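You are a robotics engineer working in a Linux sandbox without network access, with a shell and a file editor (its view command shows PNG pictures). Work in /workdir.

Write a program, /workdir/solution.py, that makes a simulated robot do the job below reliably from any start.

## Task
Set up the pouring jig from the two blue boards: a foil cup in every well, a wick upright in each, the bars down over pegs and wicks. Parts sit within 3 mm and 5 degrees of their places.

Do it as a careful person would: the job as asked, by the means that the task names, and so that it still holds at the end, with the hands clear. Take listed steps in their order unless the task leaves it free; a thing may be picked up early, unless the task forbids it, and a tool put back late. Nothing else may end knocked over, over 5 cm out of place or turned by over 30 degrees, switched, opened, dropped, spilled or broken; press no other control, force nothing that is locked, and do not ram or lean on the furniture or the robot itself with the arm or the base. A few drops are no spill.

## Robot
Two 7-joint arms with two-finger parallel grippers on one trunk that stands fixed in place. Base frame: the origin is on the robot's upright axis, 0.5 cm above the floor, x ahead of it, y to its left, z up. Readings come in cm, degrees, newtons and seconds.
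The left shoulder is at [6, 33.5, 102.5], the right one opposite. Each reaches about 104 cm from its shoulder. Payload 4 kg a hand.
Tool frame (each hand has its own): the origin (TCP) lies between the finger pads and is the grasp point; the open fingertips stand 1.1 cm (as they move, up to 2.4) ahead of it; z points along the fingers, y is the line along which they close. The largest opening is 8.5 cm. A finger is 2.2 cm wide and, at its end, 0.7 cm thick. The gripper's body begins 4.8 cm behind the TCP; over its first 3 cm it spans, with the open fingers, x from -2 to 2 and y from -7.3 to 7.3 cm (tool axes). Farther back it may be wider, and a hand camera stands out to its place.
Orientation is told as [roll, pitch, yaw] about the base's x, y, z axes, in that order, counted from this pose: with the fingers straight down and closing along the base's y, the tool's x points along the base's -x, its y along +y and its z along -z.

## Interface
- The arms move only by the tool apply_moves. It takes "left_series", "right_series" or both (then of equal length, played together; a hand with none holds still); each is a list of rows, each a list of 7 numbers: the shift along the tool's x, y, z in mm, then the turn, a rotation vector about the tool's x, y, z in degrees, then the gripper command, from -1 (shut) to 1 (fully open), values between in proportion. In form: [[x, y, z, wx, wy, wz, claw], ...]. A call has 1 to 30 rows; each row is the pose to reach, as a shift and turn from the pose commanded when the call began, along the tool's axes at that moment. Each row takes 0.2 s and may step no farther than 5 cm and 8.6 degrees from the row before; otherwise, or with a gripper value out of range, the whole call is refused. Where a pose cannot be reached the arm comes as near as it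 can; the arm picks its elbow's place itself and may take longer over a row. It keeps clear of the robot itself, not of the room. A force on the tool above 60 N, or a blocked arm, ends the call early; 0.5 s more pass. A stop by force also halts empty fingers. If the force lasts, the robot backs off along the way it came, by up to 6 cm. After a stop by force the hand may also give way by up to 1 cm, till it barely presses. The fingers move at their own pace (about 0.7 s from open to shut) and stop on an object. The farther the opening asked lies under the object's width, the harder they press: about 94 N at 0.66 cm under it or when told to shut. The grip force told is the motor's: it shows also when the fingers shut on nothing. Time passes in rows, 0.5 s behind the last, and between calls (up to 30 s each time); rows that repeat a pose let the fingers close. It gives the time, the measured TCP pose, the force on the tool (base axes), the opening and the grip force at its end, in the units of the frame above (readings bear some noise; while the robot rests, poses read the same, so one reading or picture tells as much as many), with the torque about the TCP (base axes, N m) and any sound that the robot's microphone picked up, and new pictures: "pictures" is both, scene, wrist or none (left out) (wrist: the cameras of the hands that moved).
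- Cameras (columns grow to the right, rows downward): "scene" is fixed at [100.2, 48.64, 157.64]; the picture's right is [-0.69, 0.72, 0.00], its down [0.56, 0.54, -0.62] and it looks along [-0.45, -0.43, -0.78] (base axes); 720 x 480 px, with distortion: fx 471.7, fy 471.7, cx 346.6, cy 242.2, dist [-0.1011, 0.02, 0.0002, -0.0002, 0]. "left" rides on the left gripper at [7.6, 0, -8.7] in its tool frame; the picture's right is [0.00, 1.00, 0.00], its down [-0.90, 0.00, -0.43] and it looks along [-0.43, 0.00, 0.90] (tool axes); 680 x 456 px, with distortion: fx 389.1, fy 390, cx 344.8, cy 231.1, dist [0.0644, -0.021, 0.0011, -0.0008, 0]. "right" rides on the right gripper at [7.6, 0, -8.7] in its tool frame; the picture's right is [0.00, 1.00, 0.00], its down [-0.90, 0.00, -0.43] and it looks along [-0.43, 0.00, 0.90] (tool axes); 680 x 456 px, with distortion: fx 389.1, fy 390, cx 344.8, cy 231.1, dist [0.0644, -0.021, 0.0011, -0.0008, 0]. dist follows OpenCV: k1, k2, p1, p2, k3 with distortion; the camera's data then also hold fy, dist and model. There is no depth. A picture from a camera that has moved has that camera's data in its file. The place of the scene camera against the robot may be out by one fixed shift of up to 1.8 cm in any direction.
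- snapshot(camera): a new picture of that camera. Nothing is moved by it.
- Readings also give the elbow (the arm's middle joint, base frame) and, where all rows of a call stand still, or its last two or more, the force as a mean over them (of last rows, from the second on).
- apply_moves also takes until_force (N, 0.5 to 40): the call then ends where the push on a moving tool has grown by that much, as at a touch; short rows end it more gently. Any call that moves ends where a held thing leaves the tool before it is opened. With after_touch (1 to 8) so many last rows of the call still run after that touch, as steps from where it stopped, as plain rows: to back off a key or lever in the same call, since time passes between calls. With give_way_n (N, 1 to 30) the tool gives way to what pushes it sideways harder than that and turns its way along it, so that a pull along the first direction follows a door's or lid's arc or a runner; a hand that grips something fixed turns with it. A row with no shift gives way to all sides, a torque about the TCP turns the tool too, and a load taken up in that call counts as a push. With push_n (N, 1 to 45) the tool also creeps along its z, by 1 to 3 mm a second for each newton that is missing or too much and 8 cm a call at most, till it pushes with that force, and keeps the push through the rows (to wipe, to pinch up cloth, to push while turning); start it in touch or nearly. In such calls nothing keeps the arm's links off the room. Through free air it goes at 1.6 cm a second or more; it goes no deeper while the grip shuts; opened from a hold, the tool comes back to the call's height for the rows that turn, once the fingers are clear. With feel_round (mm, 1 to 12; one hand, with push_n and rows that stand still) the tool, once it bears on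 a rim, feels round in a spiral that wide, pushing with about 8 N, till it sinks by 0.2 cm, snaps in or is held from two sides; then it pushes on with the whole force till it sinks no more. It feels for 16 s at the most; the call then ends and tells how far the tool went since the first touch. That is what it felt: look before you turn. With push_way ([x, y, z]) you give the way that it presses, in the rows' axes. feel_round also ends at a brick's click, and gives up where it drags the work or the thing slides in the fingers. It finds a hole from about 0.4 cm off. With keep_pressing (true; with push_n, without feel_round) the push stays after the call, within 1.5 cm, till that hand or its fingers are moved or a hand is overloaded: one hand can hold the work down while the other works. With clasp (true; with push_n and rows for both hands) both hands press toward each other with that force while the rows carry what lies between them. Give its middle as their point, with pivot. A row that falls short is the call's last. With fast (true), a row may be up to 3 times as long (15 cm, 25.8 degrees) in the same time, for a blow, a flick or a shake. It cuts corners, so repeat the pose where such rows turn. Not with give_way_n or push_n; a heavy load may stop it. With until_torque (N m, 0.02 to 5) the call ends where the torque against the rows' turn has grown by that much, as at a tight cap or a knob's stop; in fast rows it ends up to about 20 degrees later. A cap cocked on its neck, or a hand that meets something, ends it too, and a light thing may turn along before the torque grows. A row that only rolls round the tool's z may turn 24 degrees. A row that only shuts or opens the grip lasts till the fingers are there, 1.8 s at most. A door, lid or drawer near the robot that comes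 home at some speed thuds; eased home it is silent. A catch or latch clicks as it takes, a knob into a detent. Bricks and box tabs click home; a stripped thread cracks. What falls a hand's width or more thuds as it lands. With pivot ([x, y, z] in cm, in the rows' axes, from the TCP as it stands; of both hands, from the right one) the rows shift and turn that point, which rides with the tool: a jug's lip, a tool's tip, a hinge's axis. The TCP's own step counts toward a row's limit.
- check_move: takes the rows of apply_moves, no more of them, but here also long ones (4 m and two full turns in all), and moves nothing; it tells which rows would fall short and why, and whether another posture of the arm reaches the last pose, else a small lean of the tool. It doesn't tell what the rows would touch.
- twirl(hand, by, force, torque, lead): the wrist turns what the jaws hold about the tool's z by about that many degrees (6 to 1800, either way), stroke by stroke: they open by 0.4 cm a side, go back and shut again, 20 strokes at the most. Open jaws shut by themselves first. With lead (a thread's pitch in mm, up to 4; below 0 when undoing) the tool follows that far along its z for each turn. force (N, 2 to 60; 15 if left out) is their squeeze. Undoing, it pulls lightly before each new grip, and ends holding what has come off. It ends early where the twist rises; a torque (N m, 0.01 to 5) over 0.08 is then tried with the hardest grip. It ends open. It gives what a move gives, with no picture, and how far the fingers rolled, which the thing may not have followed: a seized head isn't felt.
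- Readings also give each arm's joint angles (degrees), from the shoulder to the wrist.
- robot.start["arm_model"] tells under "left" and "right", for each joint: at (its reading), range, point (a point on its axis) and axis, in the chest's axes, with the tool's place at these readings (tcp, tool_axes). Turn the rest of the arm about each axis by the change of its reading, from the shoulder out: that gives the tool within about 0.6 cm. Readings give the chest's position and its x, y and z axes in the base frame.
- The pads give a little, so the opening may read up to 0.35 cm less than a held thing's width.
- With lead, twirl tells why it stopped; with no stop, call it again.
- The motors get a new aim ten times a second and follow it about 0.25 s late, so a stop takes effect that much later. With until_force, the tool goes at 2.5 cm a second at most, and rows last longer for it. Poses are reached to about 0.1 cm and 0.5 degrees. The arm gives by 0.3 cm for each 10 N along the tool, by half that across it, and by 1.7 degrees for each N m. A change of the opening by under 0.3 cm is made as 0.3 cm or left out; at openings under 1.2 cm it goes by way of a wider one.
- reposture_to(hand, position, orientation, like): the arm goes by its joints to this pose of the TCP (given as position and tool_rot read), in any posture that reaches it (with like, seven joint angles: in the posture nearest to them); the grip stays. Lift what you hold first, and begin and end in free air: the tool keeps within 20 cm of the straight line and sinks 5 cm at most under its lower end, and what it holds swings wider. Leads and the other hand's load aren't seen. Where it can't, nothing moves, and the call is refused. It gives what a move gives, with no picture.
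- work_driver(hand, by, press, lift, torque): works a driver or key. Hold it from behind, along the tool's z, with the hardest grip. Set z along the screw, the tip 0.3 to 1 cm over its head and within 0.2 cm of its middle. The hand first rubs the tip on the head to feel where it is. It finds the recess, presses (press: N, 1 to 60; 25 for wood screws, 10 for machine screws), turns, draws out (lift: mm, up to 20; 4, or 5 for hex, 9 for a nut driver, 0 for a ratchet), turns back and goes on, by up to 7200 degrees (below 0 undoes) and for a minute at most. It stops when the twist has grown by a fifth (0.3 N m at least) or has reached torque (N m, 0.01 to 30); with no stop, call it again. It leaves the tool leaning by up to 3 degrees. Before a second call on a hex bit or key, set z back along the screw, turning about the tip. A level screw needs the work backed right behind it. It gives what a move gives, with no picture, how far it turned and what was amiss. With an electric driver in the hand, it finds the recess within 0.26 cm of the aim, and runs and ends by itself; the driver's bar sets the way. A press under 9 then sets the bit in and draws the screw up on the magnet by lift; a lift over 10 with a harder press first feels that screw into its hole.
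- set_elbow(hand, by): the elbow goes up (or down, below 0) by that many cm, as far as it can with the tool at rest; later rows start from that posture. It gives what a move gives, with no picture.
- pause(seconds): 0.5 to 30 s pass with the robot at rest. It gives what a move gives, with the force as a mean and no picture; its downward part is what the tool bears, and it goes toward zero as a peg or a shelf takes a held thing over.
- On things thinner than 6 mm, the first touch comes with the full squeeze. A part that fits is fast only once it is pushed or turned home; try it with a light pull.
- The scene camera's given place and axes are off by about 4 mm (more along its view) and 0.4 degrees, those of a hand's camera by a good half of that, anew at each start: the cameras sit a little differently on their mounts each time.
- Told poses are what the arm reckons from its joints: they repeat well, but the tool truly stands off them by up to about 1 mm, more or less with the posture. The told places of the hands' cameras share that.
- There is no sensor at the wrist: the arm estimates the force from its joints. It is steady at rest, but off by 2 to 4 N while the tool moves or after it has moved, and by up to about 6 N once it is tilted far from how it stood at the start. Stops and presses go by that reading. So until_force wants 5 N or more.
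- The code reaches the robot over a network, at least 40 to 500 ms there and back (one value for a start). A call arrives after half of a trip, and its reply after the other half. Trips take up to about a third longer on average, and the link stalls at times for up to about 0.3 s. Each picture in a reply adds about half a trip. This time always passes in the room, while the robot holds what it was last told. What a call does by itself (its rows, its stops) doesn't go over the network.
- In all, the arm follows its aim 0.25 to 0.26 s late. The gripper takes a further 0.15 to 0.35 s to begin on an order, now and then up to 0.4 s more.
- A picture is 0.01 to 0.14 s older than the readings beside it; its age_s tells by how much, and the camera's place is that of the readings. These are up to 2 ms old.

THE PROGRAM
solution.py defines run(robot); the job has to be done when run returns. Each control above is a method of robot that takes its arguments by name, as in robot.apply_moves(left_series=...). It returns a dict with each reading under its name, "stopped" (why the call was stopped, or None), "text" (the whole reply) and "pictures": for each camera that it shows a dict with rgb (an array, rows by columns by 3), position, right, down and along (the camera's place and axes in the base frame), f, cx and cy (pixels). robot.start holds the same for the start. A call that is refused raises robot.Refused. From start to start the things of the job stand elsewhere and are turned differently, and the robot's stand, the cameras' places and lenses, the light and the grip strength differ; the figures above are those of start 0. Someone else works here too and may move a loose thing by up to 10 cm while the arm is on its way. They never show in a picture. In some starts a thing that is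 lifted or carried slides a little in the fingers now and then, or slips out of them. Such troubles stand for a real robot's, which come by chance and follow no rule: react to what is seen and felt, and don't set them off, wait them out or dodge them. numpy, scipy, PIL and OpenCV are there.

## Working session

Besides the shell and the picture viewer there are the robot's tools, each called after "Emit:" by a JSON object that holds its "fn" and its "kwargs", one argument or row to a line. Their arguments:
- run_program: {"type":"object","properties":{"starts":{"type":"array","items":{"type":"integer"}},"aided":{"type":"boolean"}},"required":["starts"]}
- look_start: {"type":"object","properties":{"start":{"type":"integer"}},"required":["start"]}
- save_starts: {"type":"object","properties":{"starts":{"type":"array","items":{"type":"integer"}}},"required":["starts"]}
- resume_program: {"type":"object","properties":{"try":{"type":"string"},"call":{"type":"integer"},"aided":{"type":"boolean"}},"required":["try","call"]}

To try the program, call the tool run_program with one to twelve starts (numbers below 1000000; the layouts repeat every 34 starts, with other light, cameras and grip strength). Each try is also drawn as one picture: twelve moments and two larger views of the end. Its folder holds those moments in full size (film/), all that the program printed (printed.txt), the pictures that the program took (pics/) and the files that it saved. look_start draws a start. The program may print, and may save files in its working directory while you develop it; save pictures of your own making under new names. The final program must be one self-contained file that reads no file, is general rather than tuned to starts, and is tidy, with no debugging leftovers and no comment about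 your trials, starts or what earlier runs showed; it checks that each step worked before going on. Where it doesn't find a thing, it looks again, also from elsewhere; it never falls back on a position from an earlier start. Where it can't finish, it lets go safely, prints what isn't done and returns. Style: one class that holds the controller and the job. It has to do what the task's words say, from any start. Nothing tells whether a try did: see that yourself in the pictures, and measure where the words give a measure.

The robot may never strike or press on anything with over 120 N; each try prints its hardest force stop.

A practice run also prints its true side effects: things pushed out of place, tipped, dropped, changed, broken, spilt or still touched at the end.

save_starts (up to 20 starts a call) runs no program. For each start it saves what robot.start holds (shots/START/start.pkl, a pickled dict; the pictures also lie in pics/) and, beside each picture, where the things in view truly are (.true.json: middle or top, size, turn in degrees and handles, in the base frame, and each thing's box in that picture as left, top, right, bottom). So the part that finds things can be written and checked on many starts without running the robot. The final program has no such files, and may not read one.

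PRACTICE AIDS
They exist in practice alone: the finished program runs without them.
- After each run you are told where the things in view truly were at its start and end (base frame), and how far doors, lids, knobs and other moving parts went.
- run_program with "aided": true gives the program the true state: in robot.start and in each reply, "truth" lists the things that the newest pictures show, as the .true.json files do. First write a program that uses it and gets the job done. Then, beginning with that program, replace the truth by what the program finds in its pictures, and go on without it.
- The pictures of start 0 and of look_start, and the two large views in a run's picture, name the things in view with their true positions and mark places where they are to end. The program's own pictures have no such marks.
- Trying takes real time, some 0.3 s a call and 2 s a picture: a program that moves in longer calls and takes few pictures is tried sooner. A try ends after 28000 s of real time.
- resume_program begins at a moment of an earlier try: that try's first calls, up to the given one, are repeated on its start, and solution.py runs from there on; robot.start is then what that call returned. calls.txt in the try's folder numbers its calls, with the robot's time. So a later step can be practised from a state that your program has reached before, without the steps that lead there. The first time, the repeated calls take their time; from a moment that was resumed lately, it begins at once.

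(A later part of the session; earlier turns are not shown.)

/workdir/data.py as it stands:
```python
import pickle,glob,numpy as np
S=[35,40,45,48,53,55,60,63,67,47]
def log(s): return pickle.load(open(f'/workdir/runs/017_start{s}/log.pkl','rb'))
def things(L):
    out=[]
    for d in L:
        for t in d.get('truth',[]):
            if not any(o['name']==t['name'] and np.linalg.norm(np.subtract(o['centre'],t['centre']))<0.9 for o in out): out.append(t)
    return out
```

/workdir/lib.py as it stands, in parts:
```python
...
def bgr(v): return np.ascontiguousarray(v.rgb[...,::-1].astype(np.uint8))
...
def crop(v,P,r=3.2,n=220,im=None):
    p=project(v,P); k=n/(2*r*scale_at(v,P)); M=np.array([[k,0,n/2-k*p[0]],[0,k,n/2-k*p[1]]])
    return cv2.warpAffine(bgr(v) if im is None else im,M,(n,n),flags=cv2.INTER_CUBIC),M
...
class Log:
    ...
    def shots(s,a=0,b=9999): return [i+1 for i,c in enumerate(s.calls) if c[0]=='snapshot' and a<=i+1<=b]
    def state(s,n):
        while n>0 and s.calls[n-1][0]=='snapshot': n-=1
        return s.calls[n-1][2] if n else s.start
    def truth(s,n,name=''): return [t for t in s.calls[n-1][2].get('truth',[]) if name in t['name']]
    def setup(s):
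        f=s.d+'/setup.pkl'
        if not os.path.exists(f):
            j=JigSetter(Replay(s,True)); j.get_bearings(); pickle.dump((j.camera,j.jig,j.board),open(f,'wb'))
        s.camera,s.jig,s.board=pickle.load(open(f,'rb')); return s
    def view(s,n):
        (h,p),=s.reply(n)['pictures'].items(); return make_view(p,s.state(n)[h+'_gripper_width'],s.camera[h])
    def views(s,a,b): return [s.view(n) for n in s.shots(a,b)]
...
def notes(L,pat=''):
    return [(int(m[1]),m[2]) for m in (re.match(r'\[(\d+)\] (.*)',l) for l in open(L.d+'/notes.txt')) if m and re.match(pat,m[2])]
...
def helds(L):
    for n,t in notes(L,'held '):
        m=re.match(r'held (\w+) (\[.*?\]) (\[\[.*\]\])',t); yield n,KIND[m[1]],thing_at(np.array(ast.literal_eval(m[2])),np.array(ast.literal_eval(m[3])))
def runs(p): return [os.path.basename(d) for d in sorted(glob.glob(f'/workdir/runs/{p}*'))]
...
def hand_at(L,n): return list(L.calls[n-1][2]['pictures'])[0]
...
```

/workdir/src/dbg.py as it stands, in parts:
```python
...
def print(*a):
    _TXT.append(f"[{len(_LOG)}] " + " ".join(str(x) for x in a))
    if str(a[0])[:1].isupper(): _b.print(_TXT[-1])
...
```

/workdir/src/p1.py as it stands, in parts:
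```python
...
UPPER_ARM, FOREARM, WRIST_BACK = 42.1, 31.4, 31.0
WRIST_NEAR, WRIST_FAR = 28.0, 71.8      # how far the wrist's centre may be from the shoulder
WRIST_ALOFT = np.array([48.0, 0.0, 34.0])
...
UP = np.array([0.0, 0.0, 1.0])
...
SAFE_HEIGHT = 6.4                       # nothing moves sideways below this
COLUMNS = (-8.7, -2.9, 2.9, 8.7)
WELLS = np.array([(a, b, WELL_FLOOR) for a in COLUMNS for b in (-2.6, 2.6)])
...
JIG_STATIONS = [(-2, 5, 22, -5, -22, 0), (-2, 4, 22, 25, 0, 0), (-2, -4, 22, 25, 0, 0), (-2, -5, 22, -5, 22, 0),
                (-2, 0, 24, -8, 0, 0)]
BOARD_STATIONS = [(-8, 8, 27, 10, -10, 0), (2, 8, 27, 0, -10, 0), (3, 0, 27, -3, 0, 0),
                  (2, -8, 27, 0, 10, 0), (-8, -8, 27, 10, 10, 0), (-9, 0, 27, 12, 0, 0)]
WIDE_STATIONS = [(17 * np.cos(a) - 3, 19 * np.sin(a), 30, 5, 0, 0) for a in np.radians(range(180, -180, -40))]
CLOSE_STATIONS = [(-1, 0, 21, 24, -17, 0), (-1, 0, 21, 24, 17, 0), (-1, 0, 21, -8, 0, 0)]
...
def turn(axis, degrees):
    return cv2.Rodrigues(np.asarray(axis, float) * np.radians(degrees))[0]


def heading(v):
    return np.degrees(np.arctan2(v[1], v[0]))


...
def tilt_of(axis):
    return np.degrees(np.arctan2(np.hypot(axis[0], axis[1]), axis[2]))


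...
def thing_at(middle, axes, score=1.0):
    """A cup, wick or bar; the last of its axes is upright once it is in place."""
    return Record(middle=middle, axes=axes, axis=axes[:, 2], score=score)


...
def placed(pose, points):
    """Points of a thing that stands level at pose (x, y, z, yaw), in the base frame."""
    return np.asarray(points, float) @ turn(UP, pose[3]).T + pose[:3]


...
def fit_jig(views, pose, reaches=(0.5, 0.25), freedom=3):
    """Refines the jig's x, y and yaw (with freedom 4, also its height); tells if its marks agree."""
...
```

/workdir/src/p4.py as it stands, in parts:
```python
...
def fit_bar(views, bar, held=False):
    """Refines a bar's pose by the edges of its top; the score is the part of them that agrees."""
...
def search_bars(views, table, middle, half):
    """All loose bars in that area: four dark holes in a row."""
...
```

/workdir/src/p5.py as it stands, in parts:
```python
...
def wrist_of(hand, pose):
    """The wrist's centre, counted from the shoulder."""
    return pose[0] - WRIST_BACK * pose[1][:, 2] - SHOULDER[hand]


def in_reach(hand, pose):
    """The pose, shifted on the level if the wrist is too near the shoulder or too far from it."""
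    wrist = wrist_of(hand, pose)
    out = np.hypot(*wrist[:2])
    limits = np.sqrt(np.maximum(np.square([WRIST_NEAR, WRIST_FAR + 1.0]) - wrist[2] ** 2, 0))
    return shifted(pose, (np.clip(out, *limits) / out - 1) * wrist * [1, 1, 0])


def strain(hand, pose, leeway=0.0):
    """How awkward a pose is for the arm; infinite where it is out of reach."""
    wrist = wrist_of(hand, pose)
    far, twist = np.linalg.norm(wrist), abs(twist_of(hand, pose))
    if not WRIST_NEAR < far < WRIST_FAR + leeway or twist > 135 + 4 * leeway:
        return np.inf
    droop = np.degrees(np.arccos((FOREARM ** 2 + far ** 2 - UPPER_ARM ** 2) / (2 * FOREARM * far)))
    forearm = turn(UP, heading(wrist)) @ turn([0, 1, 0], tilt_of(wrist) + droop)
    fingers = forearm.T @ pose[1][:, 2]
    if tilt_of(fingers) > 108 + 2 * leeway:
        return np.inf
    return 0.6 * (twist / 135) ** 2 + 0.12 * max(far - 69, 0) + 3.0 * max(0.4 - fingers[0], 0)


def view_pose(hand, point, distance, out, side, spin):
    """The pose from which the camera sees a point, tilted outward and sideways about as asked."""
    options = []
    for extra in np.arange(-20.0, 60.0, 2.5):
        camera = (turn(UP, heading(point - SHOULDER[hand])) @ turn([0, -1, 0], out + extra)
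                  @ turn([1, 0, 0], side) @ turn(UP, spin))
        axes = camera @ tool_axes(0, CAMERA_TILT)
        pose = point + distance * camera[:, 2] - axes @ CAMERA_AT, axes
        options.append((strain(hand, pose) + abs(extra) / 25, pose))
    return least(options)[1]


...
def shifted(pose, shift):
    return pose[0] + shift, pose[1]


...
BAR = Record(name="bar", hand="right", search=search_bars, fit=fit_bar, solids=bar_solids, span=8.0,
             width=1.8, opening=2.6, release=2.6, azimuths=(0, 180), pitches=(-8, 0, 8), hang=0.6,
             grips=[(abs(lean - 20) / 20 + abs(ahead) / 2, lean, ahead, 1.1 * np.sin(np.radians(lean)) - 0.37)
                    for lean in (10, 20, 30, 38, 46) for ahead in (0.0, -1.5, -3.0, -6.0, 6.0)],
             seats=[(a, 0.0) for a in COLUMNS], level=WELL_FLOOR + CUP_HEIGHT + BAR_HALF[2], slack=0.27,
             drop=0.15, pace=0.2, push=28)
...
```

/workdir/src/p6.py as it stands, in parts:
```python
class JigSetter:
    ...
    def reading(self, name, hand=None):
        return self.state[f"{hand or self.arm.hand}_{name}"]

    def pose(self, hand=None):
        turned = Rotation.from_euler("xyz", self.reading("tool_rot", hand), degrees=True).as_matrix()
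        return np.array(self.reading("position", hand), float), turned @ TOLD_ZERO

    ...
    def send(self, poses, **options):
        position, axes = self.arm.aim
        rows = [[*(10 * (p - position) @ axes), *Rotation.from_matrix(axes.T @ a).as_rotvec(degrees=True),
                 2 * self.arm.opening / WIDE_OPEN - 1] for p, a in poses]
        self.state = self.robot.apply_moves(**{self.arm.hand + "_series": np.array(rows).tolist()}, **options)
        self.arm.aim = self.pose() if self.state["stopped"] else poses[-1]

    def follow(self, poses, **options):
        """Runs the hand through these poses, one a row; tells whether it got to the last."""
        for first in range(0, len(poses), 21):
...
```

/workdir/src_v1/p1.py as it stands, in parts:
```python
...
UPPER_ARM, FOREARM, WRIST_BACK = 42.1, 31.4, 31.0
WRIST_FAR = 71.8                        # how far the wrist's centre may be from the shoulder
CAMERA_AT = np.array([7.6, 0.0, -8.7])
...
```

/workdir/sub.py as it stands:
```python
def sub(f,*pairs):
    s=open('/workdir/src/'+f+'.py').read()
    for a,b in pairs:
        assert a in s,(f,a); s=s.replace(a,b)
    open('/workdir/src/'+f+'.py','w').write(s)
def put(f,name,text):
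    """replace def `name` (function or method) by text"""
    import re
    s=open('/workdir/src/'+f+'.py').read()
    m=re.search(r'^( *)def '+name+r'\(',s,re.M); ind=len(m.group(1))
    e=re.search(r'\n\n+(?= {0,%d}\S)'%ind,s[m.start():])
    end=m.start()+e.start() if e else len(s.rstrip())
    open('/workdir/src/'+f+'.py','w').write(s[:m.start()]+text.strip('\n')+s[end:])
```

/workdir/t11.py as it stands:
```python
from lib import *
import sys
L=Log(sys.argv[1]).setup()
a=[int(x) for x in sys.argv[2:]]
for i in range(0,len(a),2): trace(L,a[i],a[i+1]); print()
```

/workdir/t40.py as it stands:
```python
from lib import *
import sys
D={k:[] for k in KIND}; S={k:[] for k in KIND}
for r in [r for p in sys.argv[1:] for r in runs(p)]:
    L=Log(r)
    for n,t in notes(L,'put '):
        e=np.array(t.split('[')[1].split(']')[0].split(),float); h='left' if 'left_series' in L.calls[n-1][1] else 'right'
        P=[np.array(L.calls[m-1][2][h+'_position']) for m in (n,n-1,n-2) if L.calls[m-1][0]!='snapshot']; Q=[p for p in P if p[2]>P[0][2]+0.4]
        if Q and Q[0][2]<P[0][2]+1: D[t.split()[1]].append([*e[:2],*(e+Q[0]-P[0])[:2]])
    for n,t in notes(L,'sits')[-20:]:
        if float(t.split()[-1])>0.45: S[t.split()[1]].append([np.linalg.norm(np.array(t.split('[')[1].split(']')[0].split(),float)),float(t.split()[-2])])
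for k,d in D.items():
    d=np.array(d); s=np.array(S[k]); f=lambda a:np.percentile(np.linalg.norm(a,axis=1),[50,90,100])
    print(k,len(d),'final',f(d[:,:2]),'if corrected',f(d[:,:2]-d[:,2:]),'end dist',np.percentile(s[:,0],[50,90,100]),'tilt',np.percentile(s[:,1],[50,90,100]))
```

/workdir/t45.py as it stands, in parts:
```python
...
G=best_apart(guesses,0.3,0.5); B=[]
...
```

View /workdir/v.png

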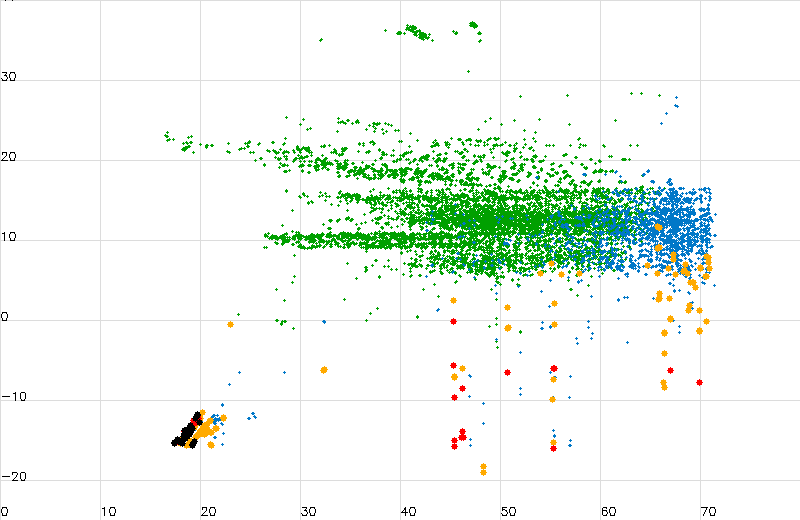

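```bash
cd /workdir && cat runs/0[23]*/notes.txt runs/040*/notes.txt | grep "\] stop" | sed 's/^.[0-9]*. //; s/[0-9.-]\+/N/g; s/left hand\|right hand/H/' | cut -c1-110 | sort | uniq -c; python3 - <<'EOF'
from sub import *
sub('p1',('''WRIST_NEAR, WRIST_FAR = 28.0, 71.8      # how far the wrist's centre may be from the shoulder''','''WRIST_FAR = 71.8                        # how far the wrist's centre may be from the shoulder'''))
put('p5','in_reach','''
def least_reach(wrist):
    """How far out the wrist has to stay at its height; any nearer, the arm folds up and drops its elbow."""
    return 32.7 - 0.6 * wrist[2]


def in_reach(hand, pose):
    """The pose, shifted on the level if the wrist is too near the shoulder or too far from it."""
    wrist = wrist_of(hand, pose)
    out, most = np.hypot(*wrist[:2]), np.sqrt((WRIST_FAR + 1.0) ** 2 - wrist[2] ** 2)
    return shifted(pose, (np.clip(out, least_reach(wrist), most) / out - 1) * wrist * [1, 1, 0])
''')
sub('p5',('''    if not WRIST_NEAR < far < WRIST_FAR + leeway or twist''','''    if np.hypot(*wrist[:2]) < least_reach(wrist) or far > WRIST_FAR + leeway or twist'''),('np.arange(-20.0, 60.0, 2.5)','np.arange(-45.0, 60.0, 2.5)'))
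EOF
python3 - <<'EOF'
from lib import *
for name,S in (('over',[(0,0,44,0,0,0)]),('board',BOARD_STATIONS[:3:2]),('wide',WIDE_STATIONS[:1]),('close',CLOSE_STATIONS[1:]),('jig',JIG_STATIONS[:2])):
  for st in S:
    o=[]
    for r in (15,20,25,30,35,40,45,50,60,70,80,90,100,110):
        p=view_pose('left',np.array([6+r,33.5,77.5]),*st[2:])
        o.append('-' if p is None else '%d(%d,%d)'%(np.degrees(np.arctan2(p[1][0,2],-p[1][2,2])),*wrist_of('left',p)[::2]))
    print(name,*o)
EOF
```

```text
      7 stop stopped (H): the arm was blocked (upper arm on something outside); the commanded pose is now the measured
     33 stop stopped in row N (H): the arm was blocked (upper arm on something outside); the commanded pose is now the
      3 stop stopped in row N (H): the force on the tool changed by as much as was asked; the commanded pose now lies 
     25 stop stopped in row N (H): the held thing left the tool; the commanded pose is now the measured one
over 13(12,37) 18(11,37) 23(11,36) 25(13,35) 25(18,35) 25(23,35) 25(28,35) 25(33,35) 25(43,35) 25(53,35) 30(58,34) 38(60,30) 45(63,26) 55(65,19)
board -1(20,20) 5(19,21) 10(20,20) 18(19,19) 23(20,18) 23(25,18) 23(30,18) 23(35,18) 28(41,17) 30(49,16) 35(56,14) 35(66,14) 48(68,8) 63(70,0)
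board -2(21,21) 4(19,21) 10(20,21) 14(21,21) 20(22,20) 22(25,19) 22(30,19) 22(35,19) 22(45,19) 22(55,19) 22(65,19) 35(66,15) 47(68,9) 59(71,1)
wide 0(19,24) 7(18,24) 13(19,24) 18(19,23) 23(20,22) 25(23,21) 25(28,21) 28(31,21) 30(39,20) 30(49,20) 30(59,20) 35(65,18) 45(68,13) 57(70,5)
close - - 5(22,14) 13(22,14) 15(25,13) 15(30,13) 18(34,13) 18(39,13) 23(45,12) 28(52,10) 33(59,9) 40(65,6) 50(70,1) -
close -10(23,15) -2(23,16) 2(24,16) 10(24,15) 12(27,15) 14(30,15) 14(35,15) 17(38,14) 17(48,14) 17(58,14) 20(67,14) 35(67,9) 47(70,3) 75(70,-12)
jig -5(20,14) 2(20,14) 9(20,14) 17(20,13) 17(25,13) 19(28,12) 19(33,12) 22(36,12) 22(46,12) 22(56,12) 22(66,12) 37(67,7) 52(69,0) -
jig - - 5(22,17) 10(24,16) 13(27,16) 15(30,16) 18(33,15) 18(38,15) 23(45,14) 28(51,13) 32(58,11) 40(64,8) 48(69,4) 70(70,-9)
```

```bash
cd /workdir && python3 - <<'EOF'
from sub import *
sub('p6',('''        self.arm.aim = self.pose() if self.state["stopped"] else poses[-1]
''','''        self.arm.aim = self.pose() if self.state["stopped"] else poses[-1]
        if self.reading("elbow")[2] < self.table + ELBOW_HEIGHT:
            self.robot.set_elbow(hand=self.arm.hand, by=25)
'''))
sub('p1',('''COLUMNS = ''','''ELBOW_HEIGHT = 14.0                     # an elbow that sinks below this is lifted
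COLUMNS = '''))
EOF
cat > t58.py <<'EOF'
from lib import *
from multiprocessing import Pool
import sys
def one(r):
    L=Log(r).setup(); o=[]; P=notes(L,'put bar'); S=notes(L,'slid')
    for n,k,p in helds(L):
        if k is not BAR: continue
        m=[a for a,t in notes(L,'sits cup 0 5') if a<n][-1]; h=hand_at(L,L.shots(1,n)[-1])
        j0,f=fit_jig([L.view(a) for a in L.shots(1,m)[-5:]],L.jig[h],(0.8,0.5,0.25)); j1,f1=fit_jig([L.view(L.shots(1,n)[-1])],j0)
        i=np.argmin([np.linalg.norm(placed(j0,[a,0,0])[:2]-p.middle[:2]) for a in COLUMNS]); q=[[COLUMNS[i],b,0] for b in (-5.9,5.9)]
        e=[a for a,t in P if n<a<n+8]
        if not e: continue
        F=max((L.calls[a][2][h+'_wrist_force'] for a in range(n,e[0]) if L.calls[a][0]!='snapshot'),key=np.linalg.norm)
        sl=np.array([t for a,t in S if a==n][0].split('[')[1].split(']')[0].split(),float)
        o.append((r,n,i,(placed(j1,q)-placed(j0,q))[:,:2].mean(0),sl-p.middle,np.array(F)))
    return o
O=sum(Pool().map(one,[r for p in sys.argv[1:] for r in runs(p)]),[])
for o in O:
    if np.linalg.norm(o[5])>6: print(*o)
for k in (3,4): A=np.array([o[k] for o in O]); print(len(A),A.mean(0),A.std(0),np.percentile(np.linalg.norm(A[:,:2],axis=1),[50,90,100]))
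EOF
python3 t58.py 039 040; python3 t11.py 040_start238 655 659 | cut -c1-130;  python3 t11.py 040_start245 654 658 | cut -c1-130
```

```text
039_start227 564 0 [ 0.03 -0.06] [-0.01 -0.04  0.09] [-11.3  -7.1  21. ]
040_start238 655 1 [-0.09 -0.01] [-0.08  0.15 -0.21] [-3.4 -2.7 12.3]
040_start245 650 0 [0.03 0.01] [0.01 0.06 0.05] [-5.4 -3.4 12.5]
83 [-0.   -0.01] [0.05 0.04] [0.05 0.1  0.12]
83 [-0.01 -0.01  0.04] [0.05 0.07 0.06] [0.06 0.14 0.22]
655 pic
     held bar [70.71, 7.03, 82.87] [[0.9998, 0.0201, -0.0028], [-0.0201, 0.9998, 0.0003], [0.0028, -0.0002, 1.0]]
     slid [70.63  7.18 82.66] 2.3 0.76
656 r 2 1.2 [69.66  7.01 85.19] [ -0.  22. 179.] F [ 2. -1. -1.] w 1.85 31.4 
657 r 16 1.2 [69.66  7.09 83.15] [ -0.  23. 179.] F [-3. -3. 12.] w 1.85 31.0 
658 r 2 1.2 [69.66  7.09 83.15] [ -0.  23. 179.] F [-3. -3. 12.] w 1.85 31.7 
     put bar [-0.02  0.07  1.61] [-3.4, -2.6, 12.3]
     Looking again: a bar caught on something on its way down.
659 r 3 1.2 [69.68  7.06 84.01] [ -0.  22. 179.] F [ 0. -2. -5.] w 1.85 31.5 

654 pic
655 r 8 1.2 [69.49 14.26 86.48] [   0.   20. -174.] F [-0. -0. -1.] w 1.8 43.4 
656 r 17 1.2 [69.44 14.23 84.76] [  -0.   20. -174.] F [-5. -3. 12.] w 1.8 42.6 
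657 r 2 1.2 [69.44 14.23 84.75] [  -0.   20. -174.] F [-5. -3. 12.] w 1.8 43.4 
     put bar [0.08 0.02 2.09] [-5.4, -3.4, 12.5]
     Looking again: a bar caught on something on its way down.
658 r 3 1.2 [69.5  14.22 85.1 ] [   0.   20. -174.] F [ 1.  1. -1.] w 1.8 43.0 
```

```bash
cd /workdir && python3 - <<'EOF'
from lib import *
L=Log('040_start245').setup(); print(L.calls[655][2]['text'][:260]); 
for r,n in (('040_start245',650),('039_start227',564),('040_start238',655)):
    L=Log(r).setup(); m=[a for a,t in notes(L,'sits cup 0 5') if a<n][-1]; m2=[a for a,t in notes(L,'sits cup 0 5') if a>n][0]
    print(r,[fit_jig([L.view(a) for a in L.shots(1,k)[-5:]],L.jig['right'],(0.8,0.5,0.25))[0] for k in (m,m2)],[(t['centre'],t['yaw']) for k in (n,m2) for t in L.truth(k,'pouring jig')])
    j0=fit_jig([L.view(a) for a in L.shots(1,m)[-5:]],L.jig['right'],(0.8,0.5,0.25))[0]
    print('  ',[(a,*fit_jig([L.view(a)],j0)) for a in L.shots(n,n+5)], fit_jig(L.views(n+1,n+5),j0) if L.shots(n+1,n+5) else '')
    print('  ',[t[5:] for a,t in notes(L,'sits wick [0-3] 5') if a==m])
L=Log('040_start238'); print([(a,t) for a,t in notes(L,'put bar|sits bar . 1|slid') if a>600])
L=Log('040_start245').setup(); ims=[bgr(L.view(a)) for a in (650,652,654)]; L=Log('040_start238').setup(); ims.append(bgr(L.view(655)))
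ims=[cv2.resize(i,None,fx=.7,fy=.7) for i in ims]
cv2.imwrite('v.png',np.vstack([np.hstack(ims[:2]),np.hstack(ims[2:])]))
EOF
```

```text
clock: 1103.4
left_position: [44.18, 65.63, 108.51]
left_tool_rot: [0.2, 5.0, -140.0]
left_wrist_force: [0.7, 0.6, -0.5]
left_wrist_torque: [0.0, 0.26, 0.04]
left_gripper_width: 8.51
left_grip_force: 0.0
left_joint angles: [-4.0, 32.1, 67.3, 72.6, -31.8, 88.9,
040_start245 [array([ 72.66,   5.84,  76.78, -83.44]), array([ 72.67,   5.84,  76.78, -83.45])] [([72.7, 5.8, 79.6], -83.0), ([72.7, 5.8, 79.6], -83.0)]
   [(650, array([ 72.69,   5.85,  76.78, -83.43]), np.False_), (652, array([ 72.66,   5.83,  76.78, -83.4 ]), np.True_), (654, array([ 72.67,   5.83,  76.78, -83.38]), np.True_)] (array([ 72.67,   5.83,  76.78, -83.38]), np.True_)
   ['wick 0 5 [-0.02  0.01  0.  ] 0.0 0.68', 'wick 1 5 [0.03 0.07 0.  ] 0.0 0.78', 'wick 2 5 [-0.03  0.04  0.  ] 0.0 0.78', 'wick 3 5 [-0.    0.04  0.  ] 0.0 0.74']
039_start227 [array([ 66.31,  -5.67,  76.65, -92.45]), array([ 66.32,  -5.68,  76.65, -92.48])] [([66.3, -5.7, 79.4], -93.0), ([66.3, -5.7, 79.4], -93.0)]
   [(564, array([ 66.34,  -5.72,  76.65, -92.45]), np.True_)] 
   ['wick 0 5 [0.04 0.09 0.  ] 0.0 0.86', 'wick 1 5 [0.02 0.18 0.  ] 0.0 0.74', 'wick 2 5 [0.02 0.11 0.  ] 0.0 0.85', 'wick 3 5 [0.05 0.11 0.  ] 0.0 0.81']
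040_start238 [array([ 70.55,   4.1 ,  75.48, -91.31]), array([ 70.73,   4.71,  75.48, -91.63])] [([70.5, 4.1, 78.2], -91.0), ([70.7, 4.7, 78.2], -92.0)]
   [(655, array([ 70.46,   4.09,  75.48, -91.31]), np.True_)] 
   ['wick 0 5 [-0.03 -0.02  0.  ] 0.0 0.76', 'wick 1 5 [0.01 0.04 0.  ] 0.0 0.77', 'wick 2 5 [-0.01  0.04  0.  ] 0.0 0.75', 'wick 3 5 [-0.    0.04  0.  ] 0.0 0.7']
[(634, 'slid [70.77 12.8  82.91] 0.7 0.88'), (637, 'put bar [0.04 0.05 0.02] [0.3, -1.6, 2.3]'), (641, 'sits bar 0 1 [-0.01  0.02  0.01] 0.5 0.95'), (655, 'slid [70.63  7.18 82.66] 2.3 0.76'), (658, 'put bar [-0.02  0.07  1.61] [-3.4, -2.6, 12.3]'), (670, 'put bar [-0.09  0.    0.08] [-0.9, -1.6, 2.6]'), (735, 'slid [73.36  7.63 84.09] 0.0 1.0'), (774, 'slid [68.16  7.76 84.02] 0.3 1.0'), (818, 'slid [70.75  7.63 82.96] 1.0 0.85'), (821, 'put bar [-0.06  0.04  0.06] [-0.2, -1.4, 1.0]'), (825, 'sits bar 1 1 [-0.07  0.   -0.04] 0.6 0.98'), (877, 'slid [70.63  1.79 82.83] 0.3 0.88'), (880, 'put bar [-0.01 -0.01  0.  ] [0.3, -1.8, 1.4]'), (884, 'sits bar 2 1 [-0.02 -0.04 -0.01] 0.2 0.91'), (898, 'slid [70.48 -3.99 82.8 ] 0.3 0.86'), (901, 'put bar [-0.    0.02 -0.01] [-0.4, -0.6, -0.2]'), (905, 'sits bar 3 1 [ 0.03 -0.04 -0.02] 0.4 0.93')]
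```

View /workdir/v.png

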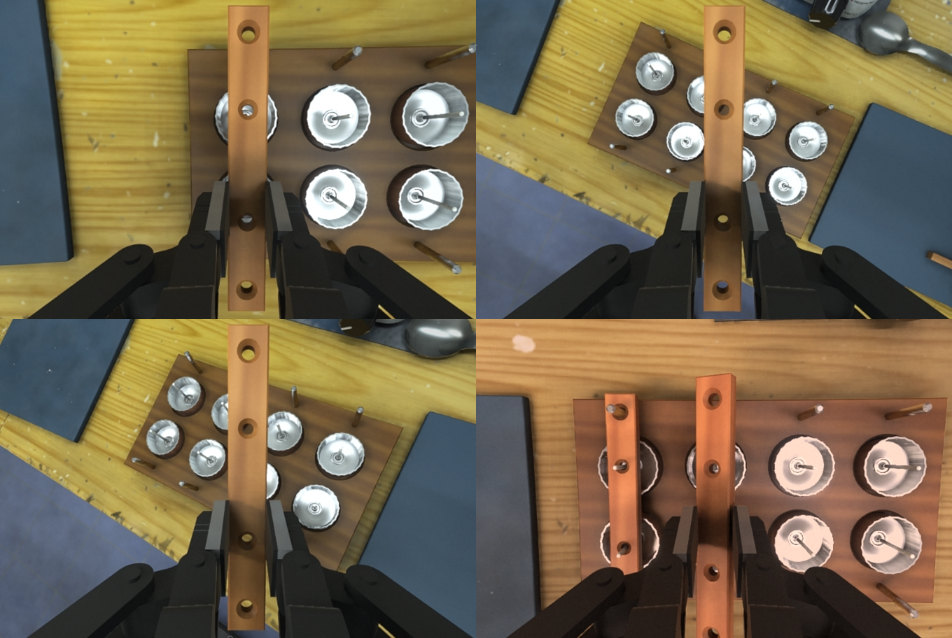

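```bash
cd /workdir && python3 - <<'EOF'
from lib import *
L=Log('040_start245'); d=L.calls[655][2]; print([l for l in d['text'].split('\n') if not l.startswith(('left','right','chest','clock'))], [k for k in d if not k.startswith(('left','right'))])
print([(a,t) for a,t in notes(L,'put bar|sits bar . 1|slid|held') if 640<a<700])
EOF
python3 t11.py 040_start238 648 654 | cut -c1-130
```

```text
[] ['stopped', 'text', 'clock', 'chest position', 'chest axes', 'truth', 'pictures']
[(650, 'held bar [71.77, 14.43, 84.18] [[-0.9933, 0.1153, 0.0012], [-0.1153, -0.9933, -0.0038], [0.0008, -0.0039, 1.0]]'), (650, 'slid [71.78 14.49 84.23] 0.3 0.82'), (657, 'put bar [0.08 0.02 2.09] [-5.4, -3.4, 12.5]'), (665, 'put bar [-0.02  0.06  0.05] [0.5, 0.1, -1.2]')]
648 r 6 8.5 [ 69.08 -27.38  84.97] [-23.  18. 168.] F [-1. -1. -1.] w 8.47 0.0 
649 pic
     approach bar [ 69.98 -26.6   77.62] 0.72 [-0.14  0.28 -0.63] 0.69 29
650 r 1 2.6 [ 69.09 -27.38  84.99] [-23.  18. 168.] F [-0. -1. -1.] w 2.59 0.0 
651 r 15 2.6 [ 69.01 -27.39  79.72] [-23.  18. 168.] F [ 0. -2. -1.] w 2.59 0.0 
652 r 1 1.2 [ 69.01 -27.39  79.74] [-23.  18. 168.] F [ 0. -2. -1.] w 1.85 31.5 
653 r 6 1.2 [ 69.05 -27.37  85.63] [-23.  18. 168.] F [ 0. -1. -3.] w 1.85 31.7 
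654 r 13 1.2 [69.79  7.05 85.16] [ -0.  20. 179.] F [ 1. -1. -1.] w 1.85 31.6 
```

```bash
cd /workdir && python3 - <<'EOF'
from lib import *
L=Log('040_start245')
for n in (655,656,657,658):
    name,k,d=L.calls[n-1]; print(n,d['clock'],np.round(k['right_series'][-1],1),{a:b for a,b in k.items() if 'series' not in a},d['right_joint angles'],d['right_wrist_torque'])
L=Log('040_start238').setup(); S=L.shots(642,648); V=[L.view(n) for n in S]; print(S,notes(L,'survey bar')[0])
for b in search_bars(V,L.jig['right'][2],np.array([70,-26.6,77.6]),(8,8)): print(b.middle,round(tilt_of(b.axis)),b.score)
for y in (-26.3,-26.4,-26.5,-26.6):
    b=fit_bar(V,thing_at(np.array([69.95,y,77.55]),turn(UP,-12))); print(b.middle,round(tilt_of(b.axis)),b.score)
ims=[crop(v,np.array([70,-26.6,77.6]),9,330)[0] for v in V]; cv2.imwrite('v.png',np.hstack(ims))
EOF
```

```text
655 1099.2 [  27.3 -104.7  147.3  -25.1  -11.8   16.6   -0.7] {} [36.4, 69.2, -22.9, 26.9, 34.8, 70.9, -42.9] [0.08, 0.02, -0.09]
656 1103.4 [-10.3   0.   28.8   0.    0.    0.   -0.7] {'until_force': 28} [36.1, 69.5, -22.4, 29.5, 34.8, 68.0, -44.1] [-0.2, 0.23, -0.09]
657 1104.5 [ 0.   0.   0.   0.   0.   0.  -0.7] {} [36.1, 69.5, -22.4, 29.6, 34.8, 67.9, -44.1] [-0.2, 0.2, -0.07]
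658 1106.0 [  5.8  -0.1 -15.7   0.    0.    0.   -0.7] {} [36.3, 69.6, -22.3, 28.4, 34.5, 69.0, -43.6] [-0.17, 0.04, -0.16]
[643, 645, 647] (620, 'survey bar [([69.8, -30.1, 77.5], 0, 0.92), ([70.0, -26.7, 77.5], 0, 0.92), ([69.5, -33.5, 77.6], 0, 0.92), ([69.3, -36.9, 77.6], 0, 0.9)]')
[ 69.98 -26.6   77.62] 22 0.71875
[ 69.51 -33.48  77.54] 0 0.6610644257703081
[ 70.03 -26.41  77.53] 1 0.3854166666666667
[ 70.02 -26.46  77.55] 1 0.4010416666666667
[ 69.99 -26.49  77.64] 1 0.3984375
[ 70.01 -26.55  77.52] 0 0.375
```

View /workdir/v.png

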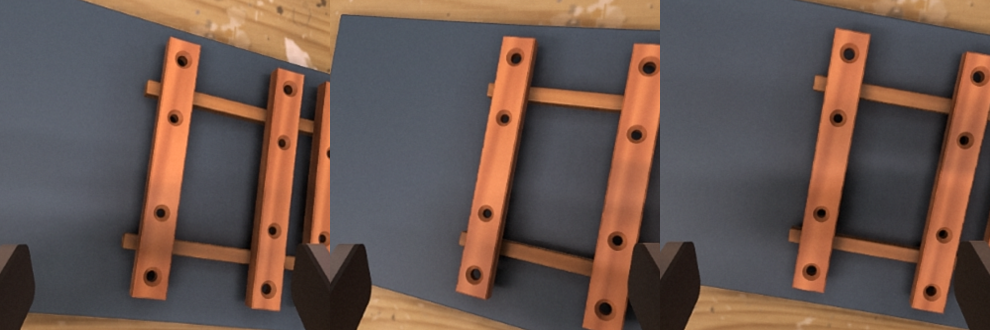

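```bash
cd /workdir && python3 - <<'EOF'
from lib import *
L=Log('040_start238').setup(); S=L.shots(642,648); V=[L.view(n) for n in S]
B=search_bars([L.view(n) for n in L.shots(1,620)[-6:]],L.jig['right'][2],np.array([70,-30,77.6]),(12,12))
for b in B: f=fit_bar(V,b); print(b.middle,round(heading(b.axes[:,0]),1),f.middle,round(tilt_of(f.axis)),round(f.score,2),[round(fit_bar([v],b).score,2) for v in V],[fit_bar([v],b).middle-b.middle for v in V])
print([L.calls[n-1][2]['pictures']['right'].get('age_s') for n in S])
EOF
python3 t11.py 040_start238 640 647 | cut -c1-130
```

```text
[ 69.77 -30.07  77.54] -3.9 [ 69.92 -30.07  78.25] 1 0.08 [np.float64(0.15), np.float64(0.02), np.float64(0.05)] [array([0.17, 0.4 , 1.24]), array([-0.02,  0.31, -0.36]), array([-0.23, -0.15,  0.16])]
[ 70.   -26.68  77.54] -3.9 [ 69.98 -26.69  77.48] 0 0.71 [np.float64(0.99), np.float64(0.85), np.float64(0.91)] [array([-0.01,  0.03,  0.02]), array([-0.05, -0.  , -0.05]), array([-0.03, -0.15,  0.02])]
[ 69.54 -33.47  77.56] 176.1 [ 69.51 -33.48  77.52] 0 0.66 [np.float64(0.95), np.float64(0.89), np.float64(0.84)] [array([0.  , 0.03, 0.02]), array([-0.05, -0.01, -0.02]), array([-0.03, -0.14,  0.03])]
[ 69.3  -36.87  77.56] -3.9 [ 69.28 -36.87  77.48] 0 0.66 [np.float64(0.97), np.float64(0.96), np.float64(0.78)] [array([ 0.1 , -0.09, -0.19]), array([-0.03, -0.02, -0.17]), array([ 0.06, -0.14, -0.03])]
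[0.112, 0.115, 0.117]
640 r 1 8.5 [69.91 12.84 84.57] [  0.  20. 178.] F [ 0. -1.  0.] w 8.47 0.0 
641 pic
     sits bar 0 1 [-0.01  0.02  0.01] 0.5 0.95
642 r 11 8.5 [ 64.88 -24.32  86.22] [  19.   28. -166.] F [ 1.  0. -2.] w 8.47 0.1 
643 pic
644 r 7 8.5 [ 65.57 -30.06  86.17] [-20.  28. 178.] F [ 1. -1. -1.] w 8.47 0.0 
645 pic
646 r 4 8.5 [ 67.23 -26.88  87.2 ] [   0.   18. -174.] F [ 0. -1.  0.] w 8.47 0.0 
647 pic
```

```bash
cd /workdir && cat > t59.py <<'EOF'
from lib import *
from multiprocessing import Pool
import sys
def one(r):
    L=Log(r).setup(); D=[]; gap=[]; E=[]
    for n,t in notes(L,'approach bar')[:3]:
        S=L.shots(1,n-1)[-3:]; V=[L.view(m) for m in S]; mid=np.array(t.split('[')[1].split(']')[0].split(),float)
        B=[b for b in search_bars(V,L.jig['right'][2],mid,(8,8)) if np.linalg.norm(b.middle-mid)<1 and tilt_of(b.axis)<5]
        if B: D.append([*[np.linalg.norm((fit_bar([v],B[0]).middle-B[0].middle)[:2]) for v in V],B[0].score])
        gap+=[L.calls[m-1][2]['pictures']['right']['age_s'] for m in S]
    lat=np.median([L.calls[n][2]['clock']-L.calls[n-1][2]['clock']-.5 for n in range(1,len(L.calls)) if L.calls[n][0]=='pause' and L.calls[n-1][0]!='snapshot'])
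    for n,t in notes(L,'put bar'):
        e=np.array(t.split('[')[1].split(']')[0].split(),float); tgt=np.array(L.calls[n-1][2]['right_position'])-e
        m=max(a for a in range(n-5,n) if L.calls[a][1].get('until_force')==28); E.append([*(np.array(L.state(m)['right_position'])-tgt)[:2],*e])
    return r,round(lat,2),round(np.mean(gap),2),np.mean(D,0),E
O=Pool().map(one,[r for p in sys.argv[1:] for r in runs(p) if '240' not in r])
for o in sorted(O,key=lambda o:o[1]-o[2]): print(o[0][9:],*o[1:4])
E=np.array(sum([o[4] for o in O],[])); print(E[E[:,4]>1]); G=E[E[:,4]<1]; print(G.mean(0),G.std(0),np.percentile(np.hypot(G[:,0],G[:,1]),[50,80,90,100]),np.corrcoef(G[:,0],G[:,2])[0,1],np.corrcoef(G[:,1],G[:,3])[0,1])
EOF
python3 t59.py 039 040; python3 t40.py 039
```

```text
247 0.5 0.11 [0.12 0.1  0.06 0.89]
238 0.6 0.12 [0.03 0.05 0.03 0.89]
249 0.6 0.09 [0.02 0.11 0.12 0.8 ]
199 0.6 0.08 [0.03 0.02 0.05 0.9 ]
227 0.55 0.03 [0.03 0.04 0.07 0.91]
242 0.6 0.08 [0.01 0.09 0.12 0.9 ]
195 0.6 0.04 [0.02 0.02 0.01 0.9 ]
197 0.6 0.04 [0.03 0.08 0.02 0.93]
243 0.6 0.04 [0.08 0.01 0.05 0.91]
202 0.6 0.03 [0.06 0.05 0.01 0.91]
246 0.7 0.12 [0.03 0.01 0.06 0.91]
239 0.7 0.1 [0.02 0.01 0.01 0.91]
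245 0.7 0.04 [0.09 0.02 0.02 0.91]
244 0.8 0.04 [0.02 0.04 0.04 0.91]
200 0.8 0.03 [0.07 0.02 0.03 0.89]
241 0.8 0.03 [0.06 0.02 0.01 0.92]
228 0.9 0.12 [0.09 0.04 0.01 0.9 ]
198 0.9 0.1 [0.01 0.09 0.03 0.92]
201 0.9 0.07 [0.08 0.01 0.05 0.91]
248 0.9 0.04 [0.01 0.01 0.01 0.92]
[[ 0.16  0.05  0.08 -0.01  2.1 ]
 [-0.02 -0.01 -0.02  0.07  1.61]
 [ 0.13  0.05  0.08  0.02  2.09]]
[-0.02 -0.01 -0.01 -0.01  0.01] [0.06 0.04 0.05 0.04 0.05] [0.06 0.1  0.11 0.16] 0.7305210457441127 0.6523617240422339
cup 72 final [0.05 0.1  0.18] if corrected [0.04 0.07 0.15] end dist [0.1  0.14 0.17] tilt [0.7  1.59 2.3 ]
wick 80 final [0.06 0.1  0.14] if corrected [0.04 0.06 0.28] end dist [0.06 0.11 0.16] tilt [0. 0. 0.]
bar 37 final [0.05 0.09 0.11] if corrected [0.03 0.06 0.09] end dist [0.06 0.07 0.09] tilt [0.2 0.3 0.5]
```

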